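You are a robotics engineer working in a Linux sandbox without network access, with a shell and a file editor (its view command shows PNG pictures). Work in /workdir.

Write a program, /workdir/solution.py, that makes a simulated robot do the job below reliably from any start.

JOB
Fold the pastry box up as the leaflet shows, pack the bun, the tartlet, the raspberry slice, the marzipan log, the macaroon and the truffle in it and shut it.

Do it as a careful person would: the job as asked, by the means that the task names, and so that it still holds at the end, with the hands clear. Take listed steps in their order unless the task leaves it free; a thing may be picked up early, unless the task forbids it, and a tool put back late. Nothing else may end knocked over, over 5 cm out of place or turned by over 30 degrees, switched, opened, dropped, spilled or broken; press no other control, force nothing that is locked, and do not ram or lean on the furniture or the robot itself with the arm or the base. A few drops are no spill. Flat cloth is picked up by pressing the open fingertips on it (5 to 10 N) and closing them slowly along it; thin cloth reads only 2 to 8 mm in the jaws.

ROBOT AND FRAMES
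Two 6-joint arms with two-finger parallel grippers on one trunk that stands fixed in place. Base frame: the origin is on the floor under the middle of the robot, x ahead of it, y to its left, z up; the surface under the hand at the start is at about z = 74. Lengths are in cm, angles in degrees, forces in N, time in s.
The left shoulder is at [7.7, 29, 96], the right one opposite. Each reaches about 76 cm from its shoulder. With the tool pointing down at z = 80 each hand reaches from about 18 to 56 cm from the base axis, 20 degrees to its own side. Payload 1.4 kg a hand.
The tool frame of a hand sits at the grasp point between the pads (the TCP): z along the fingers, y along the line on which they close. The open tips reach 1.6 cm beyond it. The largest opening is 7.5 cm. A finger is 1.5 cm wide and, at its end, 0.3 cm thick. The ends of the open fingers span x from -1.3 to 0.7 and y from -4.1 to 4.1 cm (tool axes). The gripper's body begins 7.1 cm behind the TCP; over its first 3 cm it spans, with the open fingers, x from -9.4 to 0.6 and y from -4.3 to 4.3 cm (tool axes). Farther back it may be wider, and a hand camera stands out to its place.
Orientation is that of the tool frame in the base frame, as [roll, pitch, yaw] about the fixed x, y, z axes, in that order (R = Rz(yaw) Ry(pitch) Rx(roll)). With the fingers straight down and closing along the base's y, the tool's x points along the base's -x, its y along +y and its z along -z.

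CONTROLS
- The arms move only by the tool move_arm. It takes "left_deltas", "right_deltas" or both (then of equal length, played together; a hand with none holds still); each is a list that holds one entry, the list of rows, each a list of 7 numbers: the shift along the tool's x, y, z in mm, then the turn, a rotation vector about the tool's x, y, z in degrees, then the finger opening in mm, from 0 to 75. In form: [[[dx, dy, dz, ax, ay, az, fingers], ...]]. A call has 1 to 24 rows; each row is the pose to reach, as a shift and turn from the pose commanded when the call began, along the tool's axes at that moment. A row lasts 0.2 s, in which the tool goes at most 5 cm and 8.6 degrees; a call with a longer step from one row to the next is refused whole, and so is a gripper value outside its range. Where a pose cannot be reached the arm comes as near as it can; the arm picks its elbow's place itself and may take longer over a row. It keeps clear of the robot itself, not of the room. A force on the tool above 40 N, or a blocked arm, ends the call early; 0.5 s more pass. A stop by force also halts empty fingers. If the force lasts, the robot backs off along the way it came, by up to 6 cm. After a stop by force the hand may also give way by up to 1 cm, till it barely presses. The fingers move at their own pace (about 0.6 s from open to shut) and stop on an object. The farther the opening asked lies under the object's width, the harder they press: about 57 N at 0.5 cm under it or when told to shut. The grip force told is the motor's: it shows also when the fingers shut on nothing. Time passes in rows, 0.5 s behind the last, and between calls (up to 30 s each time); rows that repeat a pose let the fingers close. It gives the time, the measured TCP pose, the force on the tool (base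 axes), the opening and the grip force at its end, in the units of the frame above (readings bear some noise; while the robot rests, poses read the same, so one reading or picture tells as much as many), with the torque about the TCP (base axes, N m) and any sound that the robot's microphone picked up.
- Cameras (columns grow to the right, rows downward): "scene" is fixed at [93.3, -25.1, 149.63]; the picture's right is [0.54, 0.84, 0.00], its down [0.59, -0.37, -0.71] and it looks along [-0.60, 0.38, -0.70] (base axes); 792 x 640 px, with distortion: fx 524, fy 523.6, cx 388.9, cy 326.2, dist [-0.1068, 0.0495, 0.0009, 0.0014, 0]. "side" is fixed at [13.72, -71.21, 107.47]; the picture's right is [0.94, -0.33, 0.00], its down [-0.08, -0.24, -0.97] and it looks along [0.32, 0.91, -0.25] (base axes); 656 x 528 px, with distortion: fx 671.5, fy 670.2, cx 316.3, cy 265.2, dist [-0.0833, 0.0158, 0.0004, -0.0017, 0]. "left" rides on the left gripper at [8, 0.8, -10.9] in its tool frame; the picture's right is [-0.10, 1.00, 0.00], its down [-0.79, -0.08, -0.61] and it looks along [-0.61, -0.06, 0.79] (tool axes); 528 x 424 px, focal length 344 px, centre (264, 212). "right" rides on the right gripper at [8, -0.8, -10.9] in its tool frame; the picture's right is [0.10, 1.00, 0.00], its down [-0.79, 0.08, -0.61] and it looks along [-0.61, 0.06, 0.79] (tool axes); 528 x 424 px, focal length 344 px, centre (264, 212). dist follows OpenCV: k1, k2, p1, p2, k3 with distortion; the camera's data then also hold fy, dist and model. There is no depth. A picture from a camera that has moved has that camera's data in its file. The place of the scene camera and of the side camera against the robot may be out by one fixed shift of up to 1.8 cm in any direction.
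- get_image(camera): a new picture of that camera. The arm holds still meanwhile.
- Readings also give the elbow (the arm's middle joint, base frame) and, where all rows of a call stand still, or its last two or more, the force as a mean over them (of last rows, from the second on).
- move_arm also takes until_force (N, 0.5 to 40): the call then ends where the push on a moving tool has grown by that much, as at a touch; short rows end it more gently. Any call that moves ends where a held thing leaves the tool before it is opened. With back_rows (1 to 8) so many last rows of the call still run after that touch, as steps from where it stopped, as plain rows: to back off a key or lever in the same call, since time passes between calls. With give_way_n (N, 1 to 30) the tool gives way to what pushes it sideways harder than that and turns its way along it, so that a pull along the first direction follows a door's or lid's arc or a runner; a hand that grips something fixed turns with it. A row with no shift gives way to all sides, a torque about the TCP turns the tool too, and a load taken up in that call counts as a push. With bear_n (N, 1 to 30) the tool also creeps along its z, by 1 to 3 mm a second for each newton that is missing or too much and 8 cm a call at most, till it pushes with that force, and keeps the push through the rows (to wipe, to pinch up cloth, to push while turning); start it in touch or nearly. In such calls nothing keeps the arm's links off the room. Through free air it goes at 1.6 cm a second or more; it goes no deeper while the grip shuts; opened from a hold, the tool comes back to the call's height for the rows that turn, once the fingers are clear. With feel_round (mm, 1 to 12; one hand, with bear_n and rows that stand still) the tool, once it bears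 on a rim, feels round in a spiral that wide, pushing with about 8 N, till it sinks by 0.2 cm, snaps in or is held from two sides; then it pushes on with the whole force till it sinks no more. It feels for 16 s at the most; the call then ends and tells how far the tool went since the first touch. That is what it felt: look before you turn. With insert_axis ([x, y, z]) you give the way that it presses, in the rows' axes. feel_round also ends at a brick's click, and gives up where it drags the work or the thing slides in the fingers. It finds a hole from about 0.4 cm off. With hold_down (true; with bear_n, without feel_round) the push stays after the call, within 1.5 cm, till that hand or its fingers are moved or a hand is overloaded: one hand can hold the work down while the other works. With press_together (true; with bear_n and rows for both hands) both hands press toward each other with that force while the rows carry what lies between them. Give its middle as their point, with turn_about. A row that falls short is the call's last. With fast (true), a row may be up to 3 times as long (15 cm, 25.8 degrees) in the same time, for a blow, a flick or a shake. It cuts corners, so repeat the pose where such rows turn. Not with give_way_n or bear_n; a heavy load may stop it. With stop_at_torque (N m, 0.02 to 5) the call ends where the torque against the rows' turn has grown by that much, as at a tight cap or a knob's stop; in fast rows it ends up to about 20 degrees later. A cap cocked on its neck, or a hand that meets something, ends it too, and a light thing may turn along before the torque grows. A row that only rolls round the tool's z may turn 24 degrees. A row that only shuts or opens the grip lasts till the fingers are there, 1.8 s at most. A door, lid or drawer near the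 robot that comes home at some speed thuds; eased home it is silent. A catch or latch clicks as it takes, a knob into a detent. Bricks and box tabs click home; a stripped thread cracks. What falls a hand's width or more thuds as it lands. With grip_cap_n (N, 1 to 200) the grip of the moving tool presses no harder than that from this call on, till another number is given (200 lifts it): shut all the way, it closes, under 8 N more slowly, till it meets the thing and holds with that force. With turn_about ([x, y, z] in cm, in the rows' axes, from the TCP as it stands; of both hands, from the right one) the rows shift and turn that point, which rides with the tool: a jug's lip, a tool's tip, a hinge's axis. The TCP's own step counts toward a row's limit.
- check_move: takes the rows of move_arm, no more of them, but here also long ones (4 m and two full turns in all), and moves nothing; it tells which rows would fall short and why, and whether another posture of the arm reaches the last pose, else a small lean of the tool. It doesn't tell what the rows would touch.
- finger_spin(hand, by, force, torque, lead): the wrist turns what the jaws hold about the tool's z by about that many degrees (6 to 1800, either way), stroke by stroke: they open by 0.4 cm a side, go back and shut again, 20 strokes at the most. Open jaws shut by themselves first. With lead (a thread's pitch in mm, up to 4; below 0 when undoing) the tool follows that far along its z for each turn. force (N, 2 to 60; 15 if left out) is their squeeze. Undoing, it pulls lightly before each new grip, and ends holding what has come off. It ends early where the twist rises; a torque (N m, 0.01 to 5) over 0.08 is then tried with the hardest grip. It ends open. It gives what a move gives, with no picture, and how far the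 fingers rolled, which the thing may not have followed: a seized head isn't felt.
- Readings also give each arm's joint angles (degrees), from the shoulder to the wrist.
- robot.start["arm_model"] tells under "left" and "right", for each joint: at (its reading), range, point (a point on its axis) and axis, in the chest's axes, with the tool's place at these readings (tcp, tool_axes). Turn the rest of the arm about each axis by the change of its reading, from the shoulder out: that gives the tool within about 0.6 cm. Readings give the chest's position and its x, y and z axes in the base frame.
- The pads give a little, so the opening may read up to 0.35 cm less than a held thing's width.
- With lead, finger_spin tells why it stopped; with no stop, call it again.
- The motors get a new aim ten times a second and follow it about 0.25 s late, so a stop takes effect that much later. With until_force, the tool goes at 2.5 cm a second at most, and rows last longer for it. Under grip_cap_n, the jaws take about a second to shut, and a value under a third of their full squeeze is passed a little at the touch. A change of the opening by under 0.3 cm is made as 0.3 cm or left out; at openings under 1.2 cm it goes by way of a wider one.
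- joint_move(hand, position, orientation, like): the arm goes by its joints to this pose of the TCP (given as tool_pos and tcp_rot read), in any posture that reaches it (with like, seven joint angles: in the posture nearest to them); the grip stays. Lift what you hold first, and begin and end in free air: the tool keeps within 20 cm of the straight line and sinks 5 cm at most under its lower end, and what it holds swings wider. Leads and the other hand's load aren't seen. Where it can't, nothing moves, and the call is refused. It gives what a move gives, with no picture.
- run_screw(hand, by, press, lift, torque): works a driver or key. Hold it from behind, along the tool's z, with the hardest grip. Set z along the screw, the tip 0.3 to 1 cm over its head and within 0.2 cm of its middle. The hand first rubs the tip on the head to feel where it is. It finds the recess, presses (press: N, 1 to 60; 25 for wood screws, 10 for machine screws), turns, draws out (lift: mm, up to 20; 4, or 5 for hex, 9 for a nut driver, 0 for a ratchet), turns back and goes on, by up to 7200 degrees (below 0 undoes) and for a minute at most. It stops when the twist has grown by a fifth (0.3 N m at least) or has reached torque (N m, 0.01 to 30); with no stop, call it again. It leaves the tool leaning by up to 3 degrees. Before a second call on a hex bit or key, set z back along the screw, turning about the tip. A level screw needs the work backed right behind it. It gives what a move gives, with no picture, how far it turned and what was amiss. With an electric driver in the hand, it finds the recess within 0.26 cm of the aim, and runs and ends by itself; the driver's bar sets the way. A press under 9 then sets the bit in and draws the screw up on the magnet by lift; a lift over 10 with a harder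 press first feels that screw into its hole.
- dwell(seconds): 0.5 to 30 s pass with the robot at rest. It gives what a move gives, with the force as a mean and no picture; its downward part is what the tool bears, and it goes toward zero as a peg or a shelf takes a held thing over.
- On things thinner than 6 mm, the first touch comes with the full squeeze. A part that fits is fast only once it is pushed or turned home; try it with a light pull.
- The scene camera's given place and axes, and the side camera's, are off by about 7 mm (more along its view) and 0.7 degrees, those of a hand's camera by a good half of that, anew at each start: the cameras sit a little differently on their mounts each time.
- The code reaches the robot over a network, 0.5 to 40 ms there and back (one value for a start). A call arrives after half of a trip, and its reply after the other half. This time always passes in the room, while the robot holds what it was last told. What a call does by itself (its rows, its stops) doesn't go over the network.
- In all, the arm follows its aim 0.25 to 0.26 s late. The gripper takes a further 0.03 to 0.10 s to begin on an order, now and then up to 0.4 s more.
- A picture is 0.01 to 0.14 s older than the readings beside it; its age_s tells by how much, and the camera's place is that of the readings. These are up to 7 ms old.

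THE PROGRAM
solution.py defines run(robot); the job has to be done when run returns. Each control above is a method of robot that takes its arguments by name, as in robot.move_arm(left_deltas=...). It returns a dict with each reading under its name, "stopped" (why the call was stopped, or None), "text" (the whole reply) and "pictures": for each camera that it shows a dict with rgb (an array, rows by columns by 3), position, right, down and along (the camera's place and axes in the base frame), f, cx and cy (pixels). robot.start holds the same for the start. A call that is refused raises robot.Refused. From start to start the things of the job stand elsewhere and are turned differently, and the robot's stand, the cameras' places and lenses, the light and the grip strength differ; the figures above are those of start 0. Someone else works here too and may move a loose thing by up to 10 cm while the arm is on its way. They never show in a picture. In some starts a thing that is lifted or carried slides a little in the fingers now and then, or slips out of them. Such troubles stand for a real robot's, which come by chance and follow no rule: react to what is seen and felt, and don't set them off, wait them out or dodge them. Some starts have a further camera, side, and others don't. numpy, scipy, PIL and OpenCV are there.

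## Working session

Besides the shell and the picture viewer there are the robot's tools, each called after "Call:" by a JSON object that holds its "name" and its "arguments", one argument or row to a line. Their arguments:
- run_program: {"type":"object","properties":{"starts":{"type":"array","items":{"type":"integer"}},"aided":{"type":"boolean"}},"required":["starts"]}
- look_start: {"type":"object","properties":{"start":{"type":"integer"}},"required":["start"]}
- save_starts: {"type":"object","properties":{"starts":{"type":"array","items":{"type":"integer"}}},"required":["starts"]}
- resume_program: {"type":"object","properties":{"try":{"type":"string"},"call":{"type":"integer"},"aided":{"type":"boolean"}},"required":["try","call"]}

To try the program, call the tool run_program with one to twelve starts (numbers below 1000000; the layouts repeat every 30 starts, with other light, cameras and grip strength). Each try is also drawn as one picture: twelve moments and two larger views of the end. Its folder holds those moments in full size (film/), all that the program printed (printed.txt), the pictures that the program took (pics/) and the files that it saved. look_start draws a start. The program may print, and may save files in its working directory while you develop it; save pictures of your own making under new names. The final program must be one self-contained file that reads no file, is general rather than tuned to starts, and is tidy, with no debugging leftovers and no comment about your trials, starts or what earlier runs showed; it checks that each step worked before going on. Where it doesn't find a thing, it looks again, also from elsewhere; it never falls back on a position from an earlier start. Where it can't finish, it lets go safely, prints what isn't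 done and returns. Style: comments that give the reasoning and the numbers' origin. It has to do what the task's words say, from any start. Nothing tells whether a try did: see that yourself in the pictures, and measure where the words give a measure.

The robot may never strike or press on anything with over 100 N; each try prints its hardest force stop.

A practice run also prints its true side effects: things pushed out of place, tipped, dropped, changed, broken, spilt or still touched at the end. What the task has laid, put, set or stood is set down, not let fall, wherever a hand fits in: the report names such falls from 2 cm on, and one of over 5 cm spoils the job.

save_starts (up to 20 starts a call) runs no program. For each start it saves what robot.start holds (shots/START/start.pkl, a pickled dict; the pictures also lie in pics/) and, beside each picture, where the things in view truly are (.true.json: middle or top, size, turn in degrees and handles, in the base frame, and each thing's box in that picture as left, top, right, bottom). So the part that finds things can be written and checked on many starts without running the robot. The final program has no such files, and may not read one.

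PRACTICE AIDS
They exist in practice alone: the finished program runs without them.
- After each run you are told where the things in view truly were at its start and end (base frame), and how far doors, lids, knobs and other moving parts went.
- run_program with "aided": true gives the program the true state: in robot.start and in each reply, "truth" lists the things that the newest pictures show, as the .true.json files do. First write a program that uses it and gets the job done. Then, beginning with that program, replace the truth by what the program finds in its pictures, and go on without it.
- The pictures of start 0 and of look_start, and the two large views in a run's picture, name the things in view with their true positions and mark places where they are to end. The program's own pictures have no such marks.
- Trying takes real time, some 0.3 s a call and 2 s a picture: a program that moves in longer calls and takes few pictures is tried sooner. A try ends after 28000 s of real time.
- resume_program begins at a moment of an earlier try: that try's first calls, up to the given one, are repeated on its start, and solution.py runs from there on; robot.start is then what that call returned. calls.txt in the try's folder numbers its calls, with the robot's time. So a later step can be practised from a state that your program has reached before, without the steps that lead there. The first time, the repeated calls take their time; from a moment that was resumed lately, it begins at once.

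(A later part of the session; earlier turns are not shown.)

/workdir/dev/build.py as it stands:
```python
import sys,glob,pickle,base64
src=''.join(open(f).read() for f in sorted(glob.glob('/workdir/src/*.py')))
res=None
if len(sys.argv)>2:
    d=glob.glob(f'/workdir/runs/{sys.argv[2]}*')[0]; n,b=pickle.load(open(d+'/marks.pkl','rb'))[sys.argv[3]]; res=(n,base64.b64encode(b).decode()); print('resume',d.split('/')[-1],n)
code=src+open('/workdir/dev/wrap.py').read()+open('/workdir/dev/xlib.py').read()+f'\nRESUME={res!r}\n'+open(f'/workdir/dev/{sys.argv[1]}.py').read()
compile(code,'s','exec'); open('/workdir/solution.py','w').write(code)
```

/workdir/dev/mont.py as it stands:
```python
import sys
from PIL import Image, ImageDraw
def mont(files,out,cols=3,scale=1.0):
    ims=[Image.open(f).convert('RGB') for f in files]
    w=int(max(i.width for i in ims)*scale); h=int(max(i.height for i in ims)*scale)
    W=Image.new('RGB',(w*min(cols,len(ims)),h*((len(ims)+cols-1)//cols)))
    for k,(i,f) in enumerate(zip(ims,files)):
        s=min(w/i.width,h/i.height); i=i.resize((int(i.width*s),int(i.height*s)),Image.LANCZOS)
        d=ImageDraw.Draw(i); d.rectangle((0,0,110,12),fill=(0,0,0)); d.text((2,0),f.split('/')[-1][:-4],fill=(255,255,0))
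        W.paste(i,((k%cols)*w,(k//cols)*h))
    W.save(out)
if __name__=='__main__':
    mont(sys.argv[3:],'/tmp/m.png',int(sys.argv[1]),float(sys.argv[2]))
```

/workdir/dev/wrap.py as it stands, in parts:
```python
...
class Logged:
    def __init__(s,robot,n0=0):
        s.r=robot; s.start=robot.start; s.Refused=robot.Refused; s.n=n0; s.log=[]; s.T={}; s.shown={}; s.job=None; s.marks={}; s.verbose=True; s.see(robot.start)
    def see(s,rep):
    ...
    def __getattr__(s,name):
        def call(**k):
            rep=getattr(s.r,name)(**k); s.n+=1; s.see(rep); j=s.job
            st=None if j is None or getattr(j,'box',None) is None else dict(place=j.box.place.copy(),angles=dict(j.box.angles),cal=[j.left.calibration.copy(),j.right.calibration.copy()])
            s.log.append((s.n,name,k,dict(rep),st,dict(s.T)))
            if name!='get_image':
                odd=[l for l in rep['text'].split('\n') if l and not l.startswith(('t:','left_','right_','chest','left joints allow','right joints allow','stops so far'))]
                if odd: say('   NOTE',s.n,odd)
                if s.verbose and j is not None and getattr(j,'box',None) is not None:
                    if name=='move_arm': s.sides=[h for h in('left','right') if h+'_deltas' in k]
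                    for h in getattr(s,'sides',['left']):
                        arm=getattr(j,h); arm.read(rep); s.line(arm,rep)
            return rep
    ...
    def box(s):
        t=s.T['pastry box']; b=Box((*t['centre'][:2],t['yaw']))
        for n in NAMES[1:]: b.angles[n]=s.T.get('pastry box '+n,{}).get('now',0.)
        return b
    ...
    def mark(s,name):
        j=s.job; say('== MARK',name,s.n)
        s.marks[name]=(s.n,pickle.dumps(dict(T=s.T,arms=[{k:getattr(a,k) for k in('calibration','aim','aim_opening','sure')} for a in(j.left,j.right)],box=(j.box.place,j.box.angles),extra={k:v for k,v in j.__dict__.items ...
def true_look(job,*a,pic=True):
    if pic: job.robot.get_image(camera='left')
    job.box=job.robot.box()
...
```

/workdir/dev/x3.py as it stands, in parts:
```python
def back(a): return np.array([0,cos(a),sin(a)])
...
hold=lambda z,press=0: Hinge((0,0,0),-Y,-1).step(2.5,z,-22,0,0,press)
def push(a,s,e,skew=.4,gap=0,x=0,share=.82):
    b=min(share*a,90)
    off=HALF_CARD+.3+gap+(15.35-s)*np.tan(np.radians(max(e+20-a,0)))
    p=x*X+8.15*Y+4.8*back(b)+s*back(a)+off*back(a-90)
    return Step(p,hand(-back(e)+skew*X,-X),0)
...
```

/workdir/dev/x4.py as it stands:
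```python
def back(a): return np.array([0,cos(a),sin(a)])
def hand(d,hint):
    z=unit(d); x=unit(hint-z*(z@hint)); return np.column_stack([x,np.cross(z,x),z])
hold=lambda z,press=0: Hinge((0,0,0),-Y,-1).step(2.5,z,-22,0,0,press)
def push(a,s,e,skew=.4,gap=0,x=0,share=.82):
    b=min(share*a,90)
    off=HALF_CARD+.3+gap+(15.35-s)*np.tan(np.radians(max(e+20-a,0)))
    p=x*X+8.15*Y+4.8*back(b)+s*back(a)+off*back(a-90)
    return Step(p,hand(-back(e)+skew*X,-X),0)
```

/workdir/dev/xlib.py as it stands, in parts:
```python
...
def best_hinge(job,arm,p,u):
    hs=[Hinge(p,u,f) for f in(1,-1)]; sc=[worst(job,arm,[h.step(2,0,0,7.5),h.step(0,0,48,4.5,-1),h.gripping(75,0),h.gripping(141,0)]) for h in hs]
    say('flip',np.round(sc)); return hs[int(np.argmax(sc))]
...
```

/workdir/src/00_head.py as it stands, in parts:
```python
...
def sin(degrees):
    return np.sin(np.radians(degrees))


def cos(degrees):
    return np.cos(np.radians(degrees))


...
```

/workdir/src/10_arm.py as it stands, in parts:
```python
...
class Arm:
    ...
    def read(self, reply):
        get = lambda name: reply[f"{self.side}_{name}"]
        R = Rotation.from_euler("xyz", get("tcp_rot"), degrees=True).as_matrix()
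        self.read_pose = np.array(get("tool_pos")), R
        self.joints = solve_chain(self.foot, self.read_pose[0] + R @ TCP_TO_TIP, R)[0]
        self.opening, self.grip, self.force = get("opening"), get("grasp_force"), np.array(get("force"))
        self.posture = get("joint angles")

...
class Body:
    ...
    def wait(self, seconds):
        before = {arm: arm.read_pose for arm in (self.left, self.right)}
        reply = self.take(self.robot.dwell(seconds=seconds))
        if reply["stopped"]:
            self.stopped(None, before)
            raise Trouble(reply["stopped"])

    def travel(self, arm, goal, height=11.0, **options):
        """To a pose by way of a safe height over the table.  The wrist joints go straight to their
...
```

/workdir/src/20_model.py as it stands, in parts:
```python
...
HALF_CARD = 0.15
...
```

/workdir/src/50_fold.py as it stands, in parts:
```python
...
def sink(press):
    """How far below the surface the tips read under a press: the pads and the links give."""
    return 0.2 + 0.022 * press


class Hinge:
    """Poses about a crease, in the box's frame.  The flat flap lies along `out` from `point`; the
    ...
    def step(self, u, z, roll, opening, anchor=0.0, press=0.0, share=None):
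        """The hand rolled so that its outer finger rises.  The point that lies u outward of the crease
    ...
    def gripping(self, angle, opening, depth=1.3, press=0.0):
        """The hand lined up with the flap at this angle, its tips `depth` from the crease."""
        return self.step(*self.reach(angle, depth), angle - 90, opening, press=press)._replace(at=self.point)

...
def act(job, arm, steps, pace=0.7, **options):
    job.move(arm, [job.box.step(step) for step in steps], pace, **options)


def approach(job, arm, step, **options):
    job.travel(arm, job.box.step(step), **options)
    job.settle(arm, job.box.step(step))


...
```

Call:
{"name": "resume_program", "arguments": {
  "try": "051_start13",
  "call": 456,
  "aided": true
}}

```text
start 13: the program ran to its end; ended at 1100 s after 22 calls; force stops 0; side effects: gift front is still touched; gift lid is still touched; picture: runs/052_start13/film.png
truly, at the start (base frame, cm): pastry box middle [45.7, 24.9, 74.1], turned -1.0 degrees; bun middle [53.2, -25.6, 75.8], turned 120.0 degrees; pastry box inside top [45.7, 25.0, 74.3], turned -1.0 degrees; tartlet middle [48.4, -17.3, 75.6], turned 120.0 degrees; raspberry slice middle [60.6, -21.3, 75.7], turned 120.0 degrees; marzipan log middle [55.7, -13.0, 75.9], turned 120.0 degrees; macaroon middle [67.9, -17.0, 75.9], turned 120.0 degrees; truffle middle [63.1, -8.7, 75.9], turned 120.0 degrees; pastry box left front ear middle [33.9, 14.4, 74.1], turned to -0.0 degrees (shut 90.0, open 0.0); pastry box inner wall middle [45.3, 8.9, 74.1], turned to -0.0 degrees (shut 90.0, open 0.0); pastry box wall top middle [45.3, 11.5, 74.1], turned to -0.0 degrees (shut 90.0, open 0.0); pastry box front wall middle [45.4, 14.3,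 74.1], turned to -0.0 degrees (shut 90.0, open 0.0); pastry box left side middle [34.1, 25.2, 74.1], turned to 0.0 degrees (shut 90.0, open 0.0); pastry box right front ear middle [57.0, 13.8, 74.1], turned to -0.0 degrees (shut 90.0, open 0.0); pastry box left back ear middle [34.4, 35.7, 74.1], turned to 0.0 degrees (shut 90.0, open 0.0); pastry box right side middle [57.2, 24.6, 74.1], turned to 0.0 degrees (shut 90.0, open 0.0)
truly, at the end (base frame, cm): pastry box middle [37.3, 18.9, 74.1], turned -12.0 degrees; bun middle [53.2, -25.6, 75.8], turned 120.0 degrees; pastry box inside top [37.3, 19.0, 74.3], turned -12.0 degrees; tartlet middle [48.4, -17.3, 75.6], turned 120.0 degrees; raspberry slice middle [60.6, -21.3, 75.7], turned 120.0 degrees; marzipan log middle [55.7, -13.0, 75.9], turned 120.0 degrees; macaroon middle [67.9, -17.0, 75.9], turned 120.0 degrees; truffle middle [63.1, -8.7, 75.9], turned 120.0 degrees; pastry box wall top middle [35.7, 11.3, 79.0], turned to 81.9 degrees (shut 90.0, open 0.0); pastry box lid middle [37.9, 21.7, 84.6], turned to 41.7 degrees (shut 90.0, open 0.0); pastry box front wall middle [35.7, 10.9, 76.6], turned to 90.5 degrees (shut 90.0, open 0.0); pastry box inner wall middle [35.8, 11.6, 76.7], turned to 97.2 degrees (shut 90.0, open 0.0); pastry box lid flap middle [36.5, 15.1, 89.1], turned to 81.3 degrees (shut 90.0, open 0.0); pastry box left lid wing middle [28.6, 22.1, 83.6], turned to 75.4 degrees (shut 90.0, open 0.0); pastry box right lid wing middle [46.3, 18.4, 83.6], turned to 82.5 degrees (shut 90.0, open 0.0); pastry box back wall middle [38.9, 26.8, 76.6], turned to 90.7 degrees (shut 90.0, open 0.0)
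truly, parts that move: pastry box left front ear turns from 90 (shut) to 0 (open) degrees: -0 at the start, -0 to -0 on the way, -0 at the end; pastry box inner wall turns from 90 (shut) to 0 (open) degrees: -0 at the start, -0 to 97.8 on the way, 97.2 at the end; pastry box wall top turns from 90 (shut) to 0 (open) degrees: -0 at the start, -0 to 81.9 on the way, 81.9 at the end; pastry box front wall turns from 90 (shut) to 0 (open) degrees: -0 at the start, -0 to 90.5 on the way, 90.5 at the end; pastry box left side turns from 90 (shut) to 0 (open) degrees: 0 at the start, 0 to 90.4 on the way, 90.1 at the end; pastry box right front ear turns from 90 (shut) to 0 (open) degrees: -0 at the start, -0 to -0 on the way, -0 at the end; pastry box left back ear turns from 90 (shut) to 0 (open) degrees: 0 at the start, 0 to 152.4 on the way, 90.9 at the end; pastry box right side turns from 90 (shut) to 0 (open) degrees: 0 at the start, 0 to 89 on the way, 88.9 at the end
```

```bash
cd /workdir; cat runs/052*/out.txt | cut -c1-220; ls runs/052*/pics; python dev/mont.py 3 0.7 runs/052*/pics/*.png
```

```text
458 l 0.0,31.0,13.32 z27,-18 o0.00 g45 f3,3,0 F=90 T=81 I=98 L=12 LF=81 rS=89 rFE=90 rBE=91 rW=83 lS=90 lFE=90 lBE=91 lW=79 @35.1,20.1,1.0 t0
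459 l -0.2,26.3,1.99 z26,-43 o0.00 g45 f2,5,-2 L=-1
460 l -0.1,23.4,9.61 z26,-43 o0.00 g45 f-1,0,-1 L=2
461 l 0.1,17.3,15.16 z27,-37 o0.00 g45 f2,5,-1 L=8
462 l 0.2,10.2,16.60 z27,-32 o0.00 g44 f3,5,1 L=9
463 l 0.3,3.9,15.89 z27,-26 o0.00 g44 f0,3,2 L=21
464 l 0.3,3.8,15.89 z27,-26 o0.00 g44 f2,2,1
466 l -0.1,22.1,9.83 z27,-43 o0.00 g44 f-1,-4,1 L=8
467 l -0.1,22.1,9.84 z27,-43 o0.00 g45 f-1,-3,0
== MARK up 468
469 r 0.2,-8.6,3.91 z-1,45 o0.00 g45 f-1,-2,2 @34.9,19.9,0.0 t0
471 l 0.2,13.0,14.55 z27,-38 o0.00 g45 f2,6,-0 L=11
472 l 0.3,8.3,13.65 z28,-35 o0.00 g44 f2,4,1 B=82 L=13
473 l 0.7,4.9,12.90 z27,-32 o0.00 g44 f2,4,2 B=90 L=22 @34.9,19.7,1.0 t0
474 l 0.7,3.0,11.74 z28,-30 o0.00 g45 f1,4,-1 L=36
475 l 0.7,2.4,11.21 z33,-24 o0.00 g44 f-5,6,7 L=42 @35.8,19.3,-4.0 t0
476 l 0.6,2.6,10.87 z40,-16 o0.00 g45 f-1,7,7 F=90 lW=76 @37.3,18.9,-12.0 t0
== MARK near 478
528_right.json
528_right.png
536_scene.json
536_scene.png
539_scene.json
539_scene.png
541_right.json
541_right.png
548_right.json
548_right.png
549_scene.json
549_scene.png
```

View /tmp/m.png

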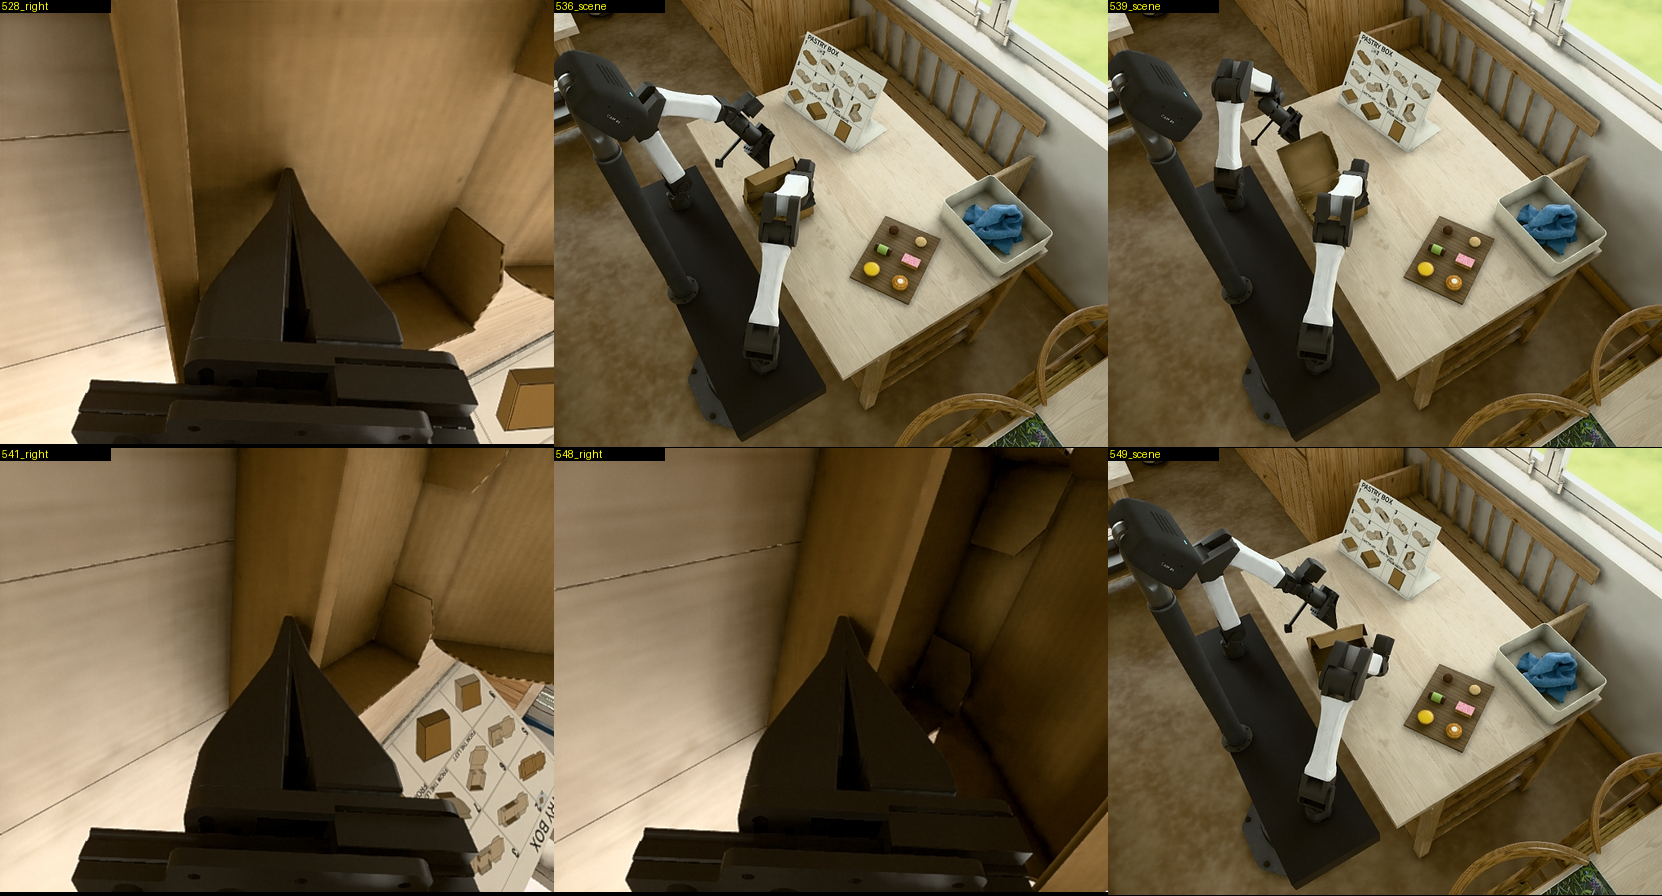

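```bash
cd /workdir
cat >> dev/x4.py <<'E'
def flatten(job,arm,hinge,length,angle,top,roll=30,hold=8):
    a=length+.1; press=15
    gap=lambda w: (.15+a*sin(w)+.15*cos(w))/sin(w-roll)
    wide=min(a*cos(roll)+length*cos(angle-roll)+1.0,7.5)
    at=lambda z,o,p=0: hinge.step(-a,z,roll,o,-1,p)
    low=HALF_CARD-sink(press)+.15
    approach(job,arm,at(6,wide)); act(job,arm,[at(1,wide),at(.2,wide),at(low,wide,press),at(low,wide,press)],.3)
    os=np.linspace(wide,gap(top),int((wide-gap(top))/.45)+2)
    for part in np.array_split(os,3): act(job,arm,[at(low,o,press) for o in part for _ in (0,1)],.3)
    job.wait(hold)
    act(job,arm,[at(.2,gap(top))]*2+[at(.5,o) for o in np.linspace(gap(top),wide,5)]+[at(6,wide)],.5)
E
cat dev/x4.py > dev/x3.py; cat >> dev/x3.py <<'E'
def main(job):
    L=job.left; R=job.right; r=job.robot; true_look(job)
    for sx,n in((1,'right lid wing'),(-1,'left lid wing')):
        h=best_hinge(job,L,(8.67*sx,22,0),(sx,0,0))
        flatten(job,L,h,3.96,job.box.angles[n],150); true_look(job); job.wait(1)
    r.mark('wings')
E
python dev/build.py x3 051 ears2
```

```text
resume 051_start13 446
```

Call:
{"name": "resume_program", "arguments": {
  "try": "051_start13",
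  "call": 446,
  "aided": true
}}

```text
start 13: the program ran to its end; ended at 1090 s after 20 calls; force stops 0; side effects: gift is still touched; picture: runs/053_start13/film.png
truly, at the start (base frame, cm): pastry box middle [45.7, 24.9, 74.1], turned -1.0 degrees; bun middle [53.2, -25.6, 75.8], turned 120.0 degrees; pastry box inside top [45.7, 25.0, 74.3], turned -1.0 degrees; tartlet middle [48.4, -17.3, 75.6], turned 120.0 degrees; raspberry slice middle [60.6, -21.3, 75.7], turned 120.0 degrees; marzipan log middle [55.7, -13.0, 75.9], turned 120.0 degrees; macaroon middle [67.9, -17.0, 75.9], turned 120.0 degrees; truffle middle [63.1, -8.7, 75.9], turned 120.0 degrees; pastry box left front ear middle [33.9, 14.4, 74.1], turned to -0.0 degrees (shut 90.0, open 0.0); pastry box inner wall middle [45.3, 8.9, 74.1], turned to -0.0 degrees (shut 90.0, open 0.0); pastry box wall top middle [45.3, 11.5, 74.1], turned to -0.0 degrees (shut 90.0, open 0.0); pastry box front wall middle [45.4, 14.3, 74.1], turned to -0.0 degrees (shut 90.0, open 0.0); pastry box left side middle [34.1, 25.2, 74.1], turned to 0.0 degrees (shut 90.0, open 0.0); pastry box right front ear middle [57.0, 13.8, 74.1], turned to -0.0 degrees (shut 90.0, open 0.0); pastry box left back ear middle [34.4, 35.7, 74.1], turned to 0.0 degrees (shut 90.0, open 0.0); pastry box right side middle [57.2, 24.6, 74.1], turned to 0.0 degrees (shut 90.0, open 0.0)
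truly, at the end (base frame, cm): pastry box middle [35.2, 20.1, 74.1], turned 0.0 degrees; bun middle [53.2, -25.6, 75.8], turned 120.0 degrees; pastry box inside top [35.2, 20.2, 74.3], turned 0.0 degrees; tartlet middle [48.4, -17.3, 75.6], turned 120.0 degrees; raspberry slice middle [60.6, -21.3, 75.7], turned 120.0 degrees; marzipan log middle [55.7, -13.0, 75.9], turned 120.0 degrees; macaroon middle [67.9, -17.0, 75.9], turned 120.0 degrees; truffle middle [63.1, -8.7, 75.9], turned 120.0 degrees; pastry box inner wall middle [35.2, 12.6, 76.7], turned to 97.6 degrees (shut 90.0, open 0.0); pastry box front wall middle [35.2, 11.9, 76.6], turned to 89.5 degrees (shut 90.0, open 0.0); pastry box wall top middle [35.2, 12.2, 79.0], turned to 81.5 degrees (shut 90.0, open 0.0); pastry box left lid wing middle [26.1, 41.0, 76.0], turned to 79.2 degrees (shut 90.0, open 0.0); pastry box right side middle [44.4, 20.1, 76.6], turned to 88.9 degrees (shut 90.0, open 0.0); pastry box left side middle [26.0, 20.0, 76.6], turned to 90.1 degrees (shut 90.0, open 0.0); pastry box lid middle [35.1, 40.7, 74.1], turned to -0.0 degrees (shut 90.0, open 0.0); pastry box lid flap middle [35.1, 48.6, 76.1], turned to 82.2 degrees (shut 90.0, open 0.0)
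truly, parts that move: pastry box left front ear turns from 90 (shut) to 0 (open) degrees: -0 at the start, -0 to -0 on the way, -0 at the end; pastry box inner wall turns from 90 (shut) to 0 (open) degrees: -0 at the start, -0 to 97.8 on the way, 97.6 at the end; pastry box wall top turns from 90 (shut) to 0 (open) degrees: -0 at the start, -0 to 81.5 on the way, 81.5 at the end; pastry box front wall turns from 90 (shut) to 0 (open) degrees: -0 at the start, -0 to 89.5 on the way, 89.5 at the end; pastry box left side turns from 90 (shut) to 0 (open) degrees: 0 at the start, 0 to 90.4 on the way, 90.1 at the end; pastry box right front ear turns from 90 (shut) to 0 (open) degrees: -0 at the start, -0 to -0 on the way, -0 at the end; pastry box left back ear turns from 90 (shut) to 0 (open) degrees: 0 at the start, 0 to 152.4 on the way, 91 at the end; pastry box right side turns from 90 (shut) to 0 (open) degrees: 0 at the start, 0 to 89 on the way, 88.9 at the end
```

```bash
cd /workdir; cat runs/053*/out.txt | cut -c1-220
```

```text
flip [14. 21.]
448 l 7.7,22.1,7.77 z30,0 o6.91 g0 f0,0,3 F=90 T=81 I=98 LF=82 rS=89 rFE=90 rBE=91 rW=83 lS=90 lFE=90 lBE=91 lW=79 @35.2,20.0,0.0 t0
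449 l 7.0,22.2,1.29 z29,1 o6.85 g0 f-2,0,18
450 l 6.6,22.2,0.97 z29,0 o5.61 g0 f1,-0,15 rW=86
451 l 6.1,22.3,0.62 z29,1 o3.94 g0 f0,-0,14 rW=109
452 l 5.6,22.3,0.23 z29,1 o2.42 g1 f2,-1,12 rW=136
453 l 5.6,22.3,0.23 z29,1 o2.39 g1 f2,-1,12
454 l 7.3,21.8,7.31 z30,-1 o6.94 g0 f1,0,-2 rW=83
456 l 7.3,21.8,7.31 z30,-1 o6.94 g0 f-0,0,-1
flip [ 5. -2.]
457 l -7.5,21.9,8.09 z-29,0 o6.94 g0 f-0,1,2
458 l -7.7,21.9,7.80 z-30,-0 o6.94 g0 f5,3,-1
459 l -7.3,22.2,1.48 z-29,1 o7.16 g0 f-0,0,15
460 l -8.0,22.0,1.34 z-32,0 o5.92 g2 f-2,-0,14 lW=73
461 l -8.0,22.1,0.91 z-33,0 o4.03 g0 f-6,-1,13 lW=97
462 l -7.5,22.1,0.45 z-33,0 o2.33 g0 f-4,0,12 lW=119
463 l -7.5,22.1,0.45 z-33,0 o2.33 g0 f-4,1,12
464 l -8.0,21.8,7.42 z-30,0 o7.10 g0 f4,2,-2 lW=79
466 l -8.0,21.9,7.45 z-30,0 o7.10 g0 f-0,-0,-1
== MARK wings 466
```

```bash
cd /workdir; python - <<'E'
s=open('dev/x4.py').read(); s=s[:s.index('def flatten')]
s+='''def flatten(job,arm,hinge,length,angle,top,most=28,hold=8):
    a=length+.1; press=16
    roll=lambda w: np.clip(w-80,3,most)
    gap=lambda w: (.15+a*sin(w)+.15*cos(w))/sin(w-roll(w)) if w>90+roll(w) else a*cos(roll(w))+length*cos(w-roll(w))+.15
    at=lambda z,w,p=0,more=0: hinge.step(-a-.035*p*roll(w)/30,z,roll(w),gap(w)+more,-1,p)
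    low=HALF_CARD-sink(press)+.1
    approach(job,arm,at(6,angle,0,1.2)); act(job,arm,[at(1,angle,0,1.2),at(.2,angle,0,1.2),at(low,angle,press,1.2),at(low,angle,press,.6)],.3)
    for part in np.array_split(np.linspace(angle,top,12),4): act(job,arm,[at(low,w,press) for w in part for _ in (0,1)],.3)
    job.wait(hold)
    act(job,arm,[at(.2,top)]*2+[at(.5,w) for w in np.linspace(top,90,5)]+[at(1,90,0,1),at(6,90,0,1)],.5)
'''
open('dev/x4.py','w').write(s)
E
cat dev/x4.py > dev/x3.py; cat >> dev/x3.py <<'E'
def main(job):
    L=job.left; R=job.right; r=job.robot; true_look(job)
    for sx,n in((1,'right lid wing'),(-1,'left lid wing')):
        h=best_hinge(job,L,(8.67*sx,22,0),(sx,0,0))
        approach(job,L,h.step(-2,7,0,6.5)); r.get_image(camera='left'); job.wait(.5)
        flatten(job,L,h,3.96,job.box.angles[n],160); true_look(job); job.wait(1)
    r.mark('wings')
E
python dev/build.py x3 051 ears2
```

```text
resume 051_start13 446
```

Call:
{"name": "resume_program", "arguments": {
  "try": "051_start13",
  "call": 446,
  "aided": true
}}

```text
start 13: the program ran to its end; ended at 1099 s after 30 calls; force stops 0; side effects: gift is still touched; picture: runs/054_start13/film.png
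truly, at the start (base frame, cm): pastry box middle [45.7, 24.9, 74.1], turned -1.0 degrees; bun middle [53.2, -25.6, 75.8], turned 120.0 degrees; pastry box inside top [45.7, 25.0, 74.3], turned -1.0 degrees; tartlet middle [48.4, -17.3, 75.6], turned 120.0 degrees; raspberry slice middle [60.6, -21.3, 75.7], turned 120.0 degrees; marzipan log middle [55.7, -13.0, 75.9], turned 120.0 degrees; macaroon middle [67.9, -17.0, 75.9], turned 120.0 degrees; truffle middle [63.1, -8.7, 75.9], turned 120.0 degrees; pastry box left front ear middle [33.9, 14.4, 74.1], turned to -0.0 degrees (shut 90.0, open 0.0); pastry box inner wall middle [45.3, 8.9, 74.1], turned to -0.0 degrees (shut 90.0, open 0.0); pastry box wall top middle [45.3, 11.5, 74.1], turned to -0.0 degrees (shut 90.0, open 0.0); pastry box front wall middle [45.4, 14.3, 74.1], turned to -0.0 degrees (shut 90.0, open 0.0); pastry box left side middle [34.1, 25.2, 74.1], turned to 0.0 degrees (shut 90.0, open 0.0); pastry box right front ear middle [57.0, 13.8, 74.1], turned to -0.0 degrees (shut 90.0, open 0.0); pastry box left back ear middle [34.4, 35.7, 74.1], turned to 0.0 degrees (shut 90.0, open 0.0); pastry box right side middle [57.2, 24.6, 74.1], turned to 0.0 degrees (shut 90.0, open 0.0)
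truly, at the end (base frame, cm): pastry box middle [35.2, 20.1, 74.1], turned 0.0 degrees; bun middle [53.2, -25.6, 75.8], turned 120.0 degrees; pastry box inside top [35.2, 20.2, 74.3], turned 0.0 degrees; tartlet middle [48.4, -17.3, 75.6], turned 120.0 degrees; raspberry slice middle [60.6, -21.3, 75.7], turned 120.0 degrees; marzipan log middle [55.7, -13.0, 75.9], turned 120.0 degrees; macaroon middle [67.9, -17.0, 75.9], turned 120.0 degrees; truffle middle [63.1, -8.7, 75.9], turned 120.0 degrees; pastry box inner wall middle [35.2, 12.6, 76.7], turned to 97.6 degrees (shut 90.0, open 0.0); pastry box front wall middle [35.2, 11.9, 76.6], turned to 89.5 degrees (shut 90.0, open 0.0); pastry box wall top middle [35.2, 12.2, 79.0], turned to 81.5 degrees (shut 90.0, open 0.0); pastry box left lid wing middle [26.3, 40.9, 76.0], turned to 90.4 degrees (shut 90.0, open 0.0); pastry box right side middle [44.4, 20.1, 76.6], turned to 88.9 degrees (shut 90.0, open 0.0); pastry box left side middle [26.0, 20.0, 76.6], turned to 90.1 degrees (shut 90.0, open 0.0); pastry box lid middle [35.0, 40.7, 74.1], turned to -0.0 degrees (shut 90.0, open 0.0); pastry box lid flap middle [35.0, 48.6, 76.1], turned to 82.1 degrees (shut 90.0, open 0.0)
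truly, parts that move: pastry box left front ear turns from 90 (shut) to 0 (open) degrees: -0 at the start, -0 to -0 on the way, -0 at the end; pastry box inner wall turns from 90 (shut) to 0 (open) degrees: -0 at the start, -0 to 97.7 on the way, 97.6 at the end; pastry box wall top turns from 90 (shut) to 0 (open) degrees: -0 at the start, -0 to 81.5 on the way, 81.5 at the end; pastry box front wall turns from 90 (shut) to 0 (open) degrees: -0 at the start, -0 to 89.5 on the way, 89.5 at the end; pastry box left side turns from 90 (shut) to 0 (open) degrees: 0 at the start, 0 to 90.2 on the way, 90.1 at the end; pastry box right front ear turns from 90 (shut) to 0 (open) degrees: -0 at the start, -0 to -0 on the way, -0 at the end; pastry box left back ear turns from 90 (shut) to 0 (open) degrees: 0 at the start, 0 to 91 on the way, 91 at the end; pastry box right side turns from 90 (shut) to 0 (open) degrees: 0 at the start, 0 to 89 on the way, 88.9 at the end
```

```bash
cd /workdir; cat runs/054*/out.txt | cut -c1-220
```

```text
flip [14. 21.]
448 l 6.9,21.9,7.11 z0,-0 o6.48 g0 f5,1,0 F=90 T=81 I=98 LF=82 rS=89 rFE=90 rBE=91 rW=83 lS=90 lFE=90 lBE=91 lW=79 @35.2,20.0,0.0 t0
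449 l 6.6,21.8,6.81 z-0,-0 o6.48 g0 f-1,-0,0
451 l 6.6,21.8,6.81 z-0,-0 o6.48 g0 f-0,-0,-0
452 l 7.7,22.1,6.65 z3,1 o6.08 g0 f-1,-0,1
453 l 7.6,21.9,6.06 z3,-0 o6.08 g0 f2,2,-0
454 l 7.0,22.1,-0.33 z2,1 o5.49 g0 f1,-0,15
455 l 6.4,22.3,0.29 z16,1 o4.87 g0 f1,-2,13 rW=92
456 l 5.6,22.3,0.48 z28,1 o3.75 g0 f-0,-2,14 rW=115
457 l 5.4,22.3,0.28 z27,1 o2.85 g0 f0,-1,13 rW=133
458 l 5.2,22.3,0.03 z28,1 o1.86 g1 f2,0,14 rW=152
459 l 5.2,22.3,0.04 z28,1 o1.86 g0 f2,-0,13
460 l 7.2,21.8,6.38 z10,-0 o5.80 g0 f3,4,-3 rW=90
462 l 7.2,21.8,6.36 z10,-0 o5.80 g0 f-1,0,-1
flip [ 5. -2.]
463 l -6.3,22.2,7.21 z1,0 o6.48 g0 f0,-1,2
464 l -6.7,22.0,6.94 z-0,-0 o6.48 g0 f-1,-0,-0
466 l -6.7,22.0,6.93 z-0,-0 o6.48 g0 f-1,-1,0
467 l -7.6,22.0,6.29 z-3,0 o6.48 g0 f-0,-0,2
468 l -8.0,22.1,-0.11 z-4,1 o5.77 g0 f-1,1,16
469 l -7.3,21.9,0.32 z-15,0 o4.84 g0 f-3,1,15 lW=93
470 l -6.6,21.9,0.65 z-29,-0 o3.81 g0 f-4,1,14 lW=116
471 l -6.3,21.9,0.46 z-30,0 o2.88 g0 f-3,0,15 lW=133
472 l -6.1,21.9,0.23 z-31,-0 o1.89 g1 f-1,0,13 lW=152
473 l -6.2,21.9,0.23 z-31,-0 o1.89 g0 f-2,1,14
474 l -8.0,21.7,6.14 z-10,-0 o5.83 g0 f0,0,-0 lW=90
476 l -8.0,21.7,6.13 z-10,-0 o5.83 g0 f0,-0,-1
== MARK wings 476
```

```bash
cd /workdir
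cat dev/x4.py > dev/x3.py; cat >> dev/x3.py <<'E'
def main(job):
    L=job.left; R=job.right; r=job.robot; true_look(job); r.verbose=False
    def grip(b,ang,o,d=2.0): return Hinge(8.15*Y+20.15*back(b),Y,1).gripping(ang,o,d)
    approach(job,L,grip(0,82,4,6)); act(job,L,[grip(0,82,4)]+[grip(0,82,0)]*4)
    act(job,L,[grip(b,min(82+b,138),0) for b in np.linspace(0,65,12)],0.5)
    job.wait(5)
    act(job,L,[grip(b,min(82+b,138),0) for b in np.linspace(65,37,6)]+[grip(37,119,4)]*2+[grip(37,119,4,7)])
    P=lambda a,s,e,**k: push(a,s,e,.5,**k)
    job.travel(L,job.box.step(P(18,13,70)._replace(tip=np.array([0,31,13.]))),height=14)
    act(job,L,[P(18,13,40)._replace(tip=np.array([0,29,4.])),P(18,13,40,gap=.5)],.5)
    act(job,L,[P(a,np.interp(a,(65,90),(13,12)),np.interp(a,(40,115),(40,60))) for a in np.linspace(18,115,14)],0.3)
    job.wait(6)
    act(job,L,[P(a,12,np.interp(a,(40,115),(40,60))) for a in np.linspace(115,45,8)]+[P(45,12,40,gap=1)],0.5); r.verbose=True; r.get_image(camera='scene'); job.wait(1); r.mark('up')
    stop=lambda y,z: Hinge((0,0,0),-Y,-1).step(-y,z,-45,0,0,0)
    act(job,R,[hold(3),hold(8),stop(-11,8),stop(-10,4),stop(-8.6,3.8)],.4); r.get_image(camera='right')
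    for a0,a1 in ((55,100),(100,120),(120,135),(135,148),(148,158)):
        act(job,L,[P(a,np.interp(a,(55,100),(12,9)),np.interp(a,(55,160),(42,60))) for a in np.linspace(a0,a1,4)],0.25)
    r.get_image(camera='right'); r.mark('near')
    for a in (163,168):
        act(job,L,[P(a,9,60)],.2)
    r.get_image(camera='right')
E
python dev/build.py x3 054 wings
```

```text
resume 054_start13 476
```

Call:
{"name": "resume_program", "arguments": {
  "try": "054_start13",
  "call": 476,
  "aided": true
}}

```text
start 13: the program ran to its end; ended at 1145 s after 15 calls; force stops 0; side effects: gift is still touched; picture: runs/055_start13/film.png
truly, at the start (base frame, cm): pastry box middle [45.7, 24.9, 74.1], turned -1.0 degrees; bun middle [53.2, -25.6, 75.8], turned 120.0 degrees; pastry box inside top [45.7, 25.0, 74.3], turned -1.0 degrees; tartlet middle [48.4, -17.3, 75.6], turned 120.0 degrees; raspberry slice middle [60.6, -21.3, 75.7], turned 120.0 degrees; marzipan log middle [55.7, -13.0, 75.9], turned 120.0 degrees; macaroon middle [67.9, -17.0, 75.9], turned 120.0 degrees; truffle middle [63.1, -8.7, 75.9], turned 120.0 degrees; pastry box left front ear middle [33.9, 14.4, 74.1], turned to -0.0 degrees (shut 90.0, open 0.0); pastry box inner wall middle [45.3, 8.9, 74.1], turned to -0.0 degrees (shut 90.0, open 0.0); pastry box wall top middle [45.3, 11.5, 74.1], turned to -0.0 degrees (shut 90.0, open 0.0); pastry box front wall middle [45.4, 14.3, 74.1], turned to -0.0 degrees (shut 90.0, open 0.0); pastry box left side middle [34.1, 25.2, 74.1], turned to 0.0 degrees (shut 90.0, open 0.0); pastry box right front ear middle [57.0, 13.8, 74.1], turned to -0.0 degrees (shut 90.0, open 0.0); pastry box left back ear middle [34.4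, 35.7, 74.1], turned to 0.0 degrees (shut 90.0, open 0.0); pastry box right side middle [57.2, 24.6, 74.1], turned to 0.0 degrees (shut 90.0, open 0.0)
truly, at the end (base frame, cm): pastry box middle [35.1, 20.2, 74.1], turned 1.0 degrees; bun middle [53.2, -25.6, 75.8], turned 120.0 degrees; pastry box inside top [35.1, 20.4, 74.3], turned 1.0 degrees; tartlet middle [48.4, -17.3, 75.6], turned 120.0 degrees; raspberry slice middle [60.6, -21.3, 75.7], turned 120.0 degrees; marzipan log middle [55.7, -13.0, 75.9], turned 120.0 degrees; macaroon middle [67.9, -17.0, 75.9], turned 120.0 degrees; truffle middle [63.1, -8.7, 75.9], turned 120.0 degrees; pastry box inner wall middle [35.2, 12.7, 76.7], turned to 97.5 degrees (shut 90.0, open 0.0); pastry box front wall middle [35.2, 12.0, 76.6], turned to 89.5 degrees (shut 90.0, open 0.0); pastry box wall top middle [35.2, 12.3, 79.0], turned to 81.6 degrees (shut 90.0, open 0.0); pastry box lid flap middle [34.9, 39.9, 90.9], turned to 81.3 degrees (shut 90.0, open 0.0); pastry box lid middle [34.9, 36.6, 83.5], turned to 8.2 degrees (shut 90.0, open 0.0); pastry box right side middle [44.3, 20.3, 76.6], turned to 88.8 degrees (shut 90.0, open 0.0); pastry box left side middle [26.0, 20.1, 76.6], turned to 90.0 degrees (shut 90.0, open 0.0); pastry box left lid wing middle [26.3, 35.2, 84.9], turned to 90.4 degrees (shut 90.0, open 0.0)
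truly, parts that move: pastry box left front ear turns from 90 (shut) to 0 (open) degrees: -0 at the start, -0 to -0 on the way, -0 at the end; pastry box inner wall turns from 90 (shut) to 0 (open) degrees: -0 at the start, -0 to 97.7 on the way, 97.5 at the end; pastry box wall top turns from 90 (shut) to 0 (open) degrees: -0 at the start, -0 to 81.6 on the way, 81.6 at the end; pastry box front wall turns from 90 (shut) to 0 (open) degrees: -0 at the start, -0 to 89.5 on the way, 89.5 at the end; pastry box left side turns from 90 (shut) to 0 (open) degrees: 0 at the start, 0 to 90.2 on the way, 90 at the end; pastry box right front ear turns from 90 (shut) to 0 (open) degrees: -0 at the start, -0 to -0 on the way, -0 at the end; pastry box left back ear turns from 90 (shut) to 0 (open) degrees: 0 at the start, 0 to 91 on the way, 90.9 at the end; pastry box right side turns from 90 (shut) to 0 (open) degrees: 0 at the start, 0 to 89 on the way, 88.8 at the end
```

```bash
cd /workdir; cat runs/055*/out.txt | cut -c1-220;  python dev/mont.py 3 0.8 runs/055*/pics/*right.png
```

```text
Traceback (most recent call last):
  File "solution.py", line 978, in run
    try: main(job)
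         ~~~~^^^^^
  File "solution.py", line 1045, in main
    act(job,L,[P(a,12,np.interp(a,(40,115),(40,60))) for a in np.linspace(115,45,8)]+[P(45,12,40,gap=1)],0.5); r.verbose=True; r.get_image(camera='scene'); job.wait(1); r.mark('up')
                                                                                                                                                            ~~~~~~~~^^^
  File "solution.py", line 280, in wait
    reply = self.take(self.robot.dwell(seconds=seconds))
                      ~~~~~~~~~~~~~~~~^^^^^^^^^^^^^^^^^
  File "solution.py", line 942, in call
    for h in getattr(s,'sides',['left']):
             ~~~~~~~^^^^^^^^^^^^^^^^^^^^
TypeError: 'function' object is not iterable
Traceback (most recent call last):
  File "/workdir/dev/mont.py", line 13, in <module>
    mont(sys.argv[3:],'/tmp/m.png',int(sys.argv[1]),float(sys.argv[2]))
    ~~~~^^^^^^^^^^^^^^^^^^^^^^^^^^^^^^^^^^^^^^^^^^^^^^^^^^^^^^^^^^^^^^^
  File "/workdir/dev/mont.py", line 4, in mont
    ims=[Image.open(f).convert('RGB') for f in files]
         ~~~~~~~~~~^^^
FileNotFoundError: [Errno 2] No such file or directory: 'runs/055*/pics/*right.png'
```

View /tmp/m.png

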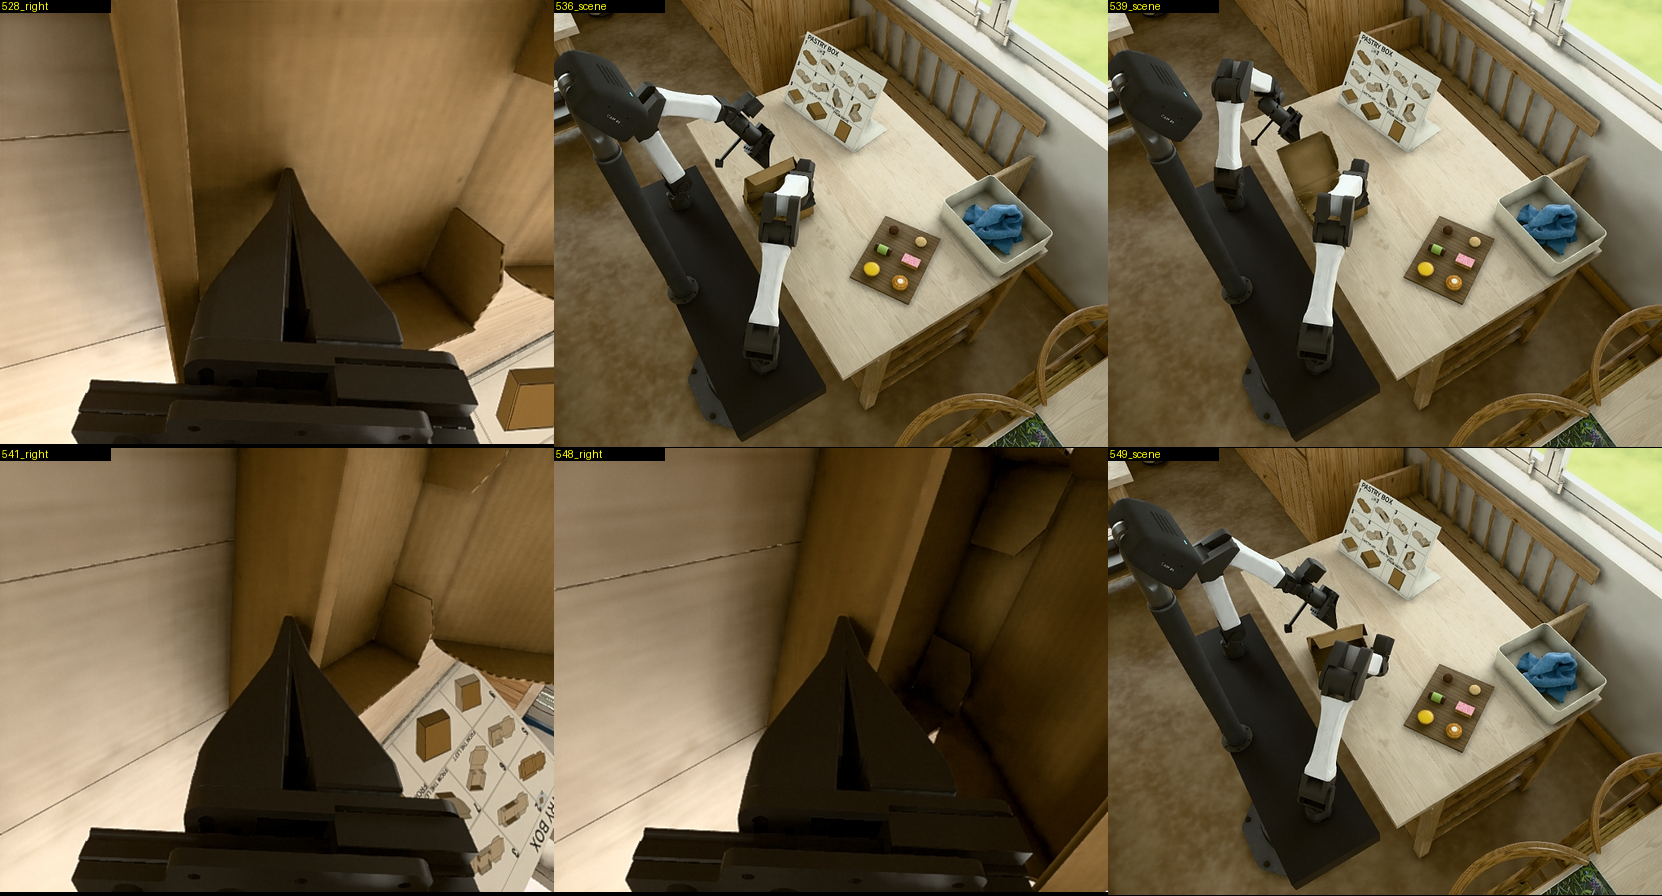

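```bash
cd /workdir; sed -i "s/s.verbose=True; s.see(robot.start)/s.verbose=True; s.sides=['left']; s.see(robot.start)/; s/if name=='move_arm': s.sides=.*/pass/; s/            if name!='get_image':/            if name=='move_arm': s.sides=[h for h in('left','right') if h+'_deltas' in k]\n            if name!='get_image':/" dev/wrap.py; python dev/build.py x3 054 wings
```

```text
resume 054_start13 476
```

Call:
{"name": "resume_program", "arguments": {
  "try": "054_start13",
  "call": 476,
  "aided": true
}}

```text
start 13: the program ran to its end; ended at 1161 s after 26 calls; force stops 0; side effects: gift front is still touched; gift lid is still touched; picture: runs/056_start13/film.png
truly, at the start (base frame, cm): pastry box middle [45.7, 24.9, 74.1], turned -1.0 degrees; bun middle [53.2, -25.6, 75.8], turned 120.0 degrees; pastry box inside top [45.7, 25.0, 74.3], turned -1.0 degrees; tartlet middle [48.4, -17.3, 75.6], turned 120.0 degrees; raspberry slice middle [60.6, -21.3, 75.7], turned 120.0 degrees; marzipan log middle [55.7, -13.0, 75.9], turned 120.0 degrees; macaroon middle [67.9, -17.0, 75.9], turned 120.0 degrees; truffle middle [63.1, -8.7, 75.9], turned 120.0 degrees; pastry box left front ear middle [33.9, 14.4, 74.1], turned to -0.0 degrees (shut 90.0, open 0.0); pastry box inner wall middle [45.3, 8.9, 74.1], turned to -0.0 degrees (shut 90.0, open 0.0); pastry box wall top middle [45.3, 11.5, 74.1], turned to -0.0 degrees (shut 90.0, open 0.0); pastry box front wall middle [45.4, 14.3, 74.1], turned to -0.0 degrees (shut 90.0, open 0.0); pastry box left side middle [34.1, 25.2, 74.1], turned to 0.0 degrees (shut 90.0, open 0.0); pastry box right front ear middle [57.0, 13.8, 74.1], turned to -0.0 degrees (shut 90.0, open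 0.0); pastry box left back ear middle [34.4, 35.7, 74.1], turned to 0.0 degrees (shut 90.0, open 0.0); pastry box right side middle [57.2, 24.6, 74.1], turned to 0.0 degrees (shut 90.0, open 0.0)
truly, at the end (base frame, cm): pastry box middle [35.0, 19.9, 74.1], turned 0.0 degrees; bun middle [53.2, -25.6, 75.8], turned 120.0 degrees; pastry box inside top [35.0, 20.1, 74.3], turned 0.0 degrees; tartlet middle [48.4, -17.3, 75.6], turned 120.0 degrees; raspberry slice middle [60.6, -21.3, 75.7], turned 120.0 degrees; marzipan log middle [55.7, -13.0, 75.9], turned 120.0 degrees; macaroon middle [67.9, -17.0, 75.9], turned 120.0 degrees; truffle middle [63.1, -8.7, 75.9], turned 120.0 degrees; pastry box wall top middle [35.0, 12.1, 79.0], turned to 81.6 degrees (shut 90.0, open 0.0); pastry box lid middle [35.0, 20.7, 81.2], turned to 72.1 degrees (shut 90.0, open 0.0); pastry box front wall middle [35.0, 11.7, 76.6], turned to 89.5 degrees (shut 90.0, open 0.0); pastry box inner wall middle [35.0, 12.4, 76.7], turned to 97.5 degrees (shut 90.0, open 0.0); pastry box lid flap middle [35.0, 12.6, 81.8], turned to 81.4 degrees (shut 90.0, open 0.0); pastry box left lid wing middle [26.3, 19.9, 79.6], turned to 90.3 degrees (shut 90.0, open 0.0); pastry box right lid wing middle [43.6, 19.9, 79.6], turned to 90.4 degrees (shut 90.0, open 0.0); pastry box back wall middle [34.9, 28.0, 76.6], turned to 90.5 degrees (shut 90.0, open 0.0)
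truly, parts that move: pastry box left front ear turns from 90 (shut) to 0 (open) degrees: -0 at the start, -0 to -0 on the way, -0 at the end; pastry box inner wall turns from 90 (shut) to 0 (open) degrees: -0 at the start, -0 to 97.6 on the way, 97.5 at the end; pastry box wall top turns from 90 (shut) to 0 (open) degrees: -0 at the start, -0 to 81.6 on the way, 81.6 at the end; pastry box front wall turns from 90 (shut) to 0 (open) degrees: -0 at the start, -0 to 89.5 on the way, 89.5 at the end; pastry box left side turns from 90 (shut) to 0 (open) degrees: 0 at the start, 0 to 90.1 on the way, 90 at the end; pastry box right front ear turns from 90 (shut) to 0 (open) degrees: -0 at the start, -0 to -0 on the way, -0 at the end; pastry box left back ear turns from 90 (shut) to 0 (open) degrees: 0 at the start, 0 to 90.9 on the way, 90.9 at the end; pastry box right side turns from 90 (shut) to 0 (open) degrees: 0 at the start, 0 to 88.9 on the way, 88.8 at the end
```

```bash
cd /workdir; cat runs/056*/out.txt | cut -c1-220;  python dev/mont.py 3 0.8 runs/056*/pics/*right.png
```

```text
491 l 0.2,22.0,9.88 z26,-44 o0.00 g45 f-1,-2,0 F=90 T=82 I=98 L=8 LF=81 rS=89 rFE=90 rBE=90 rW=90 lS=90 lFE=90 lBE=91 lW=90 @35.1,20.2,1.0 t0
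== MARK up 491
492 r -0.1,-8.4,4.05 z-0,45 o0.00 g44 f-2,-2,2 @34.9,19.9,0.0 t0
494 l 0.3,8.2,13.85 z27,-35 o0.00 g44 f3,6,-1 B=83 L=13
495 l 0.6,4.8,12.89 z27,-32 o0.00 g44 f1,2,-1 B=90 L=22
496 l 0.5,2.8,11.71 z27,-30 o0.00 g45 f0,3,-1 L=38
497 l 0.6,1.2,10.23 z27,-28 o0.00 g44 f-1,3,4 L=52
498 l 0.6,0.4,8.97 z27,-27 o0.00 g45 f4,4,0 L=62
== MARK near 499
500 l 0.5,0.0,8.23 z27,-27 o0.00 g45 f-0,2,3 L=67
501 l 0.5,-0.2,7.56 z27,-27 o0.00 g44 f-2,2,3 L=72
```

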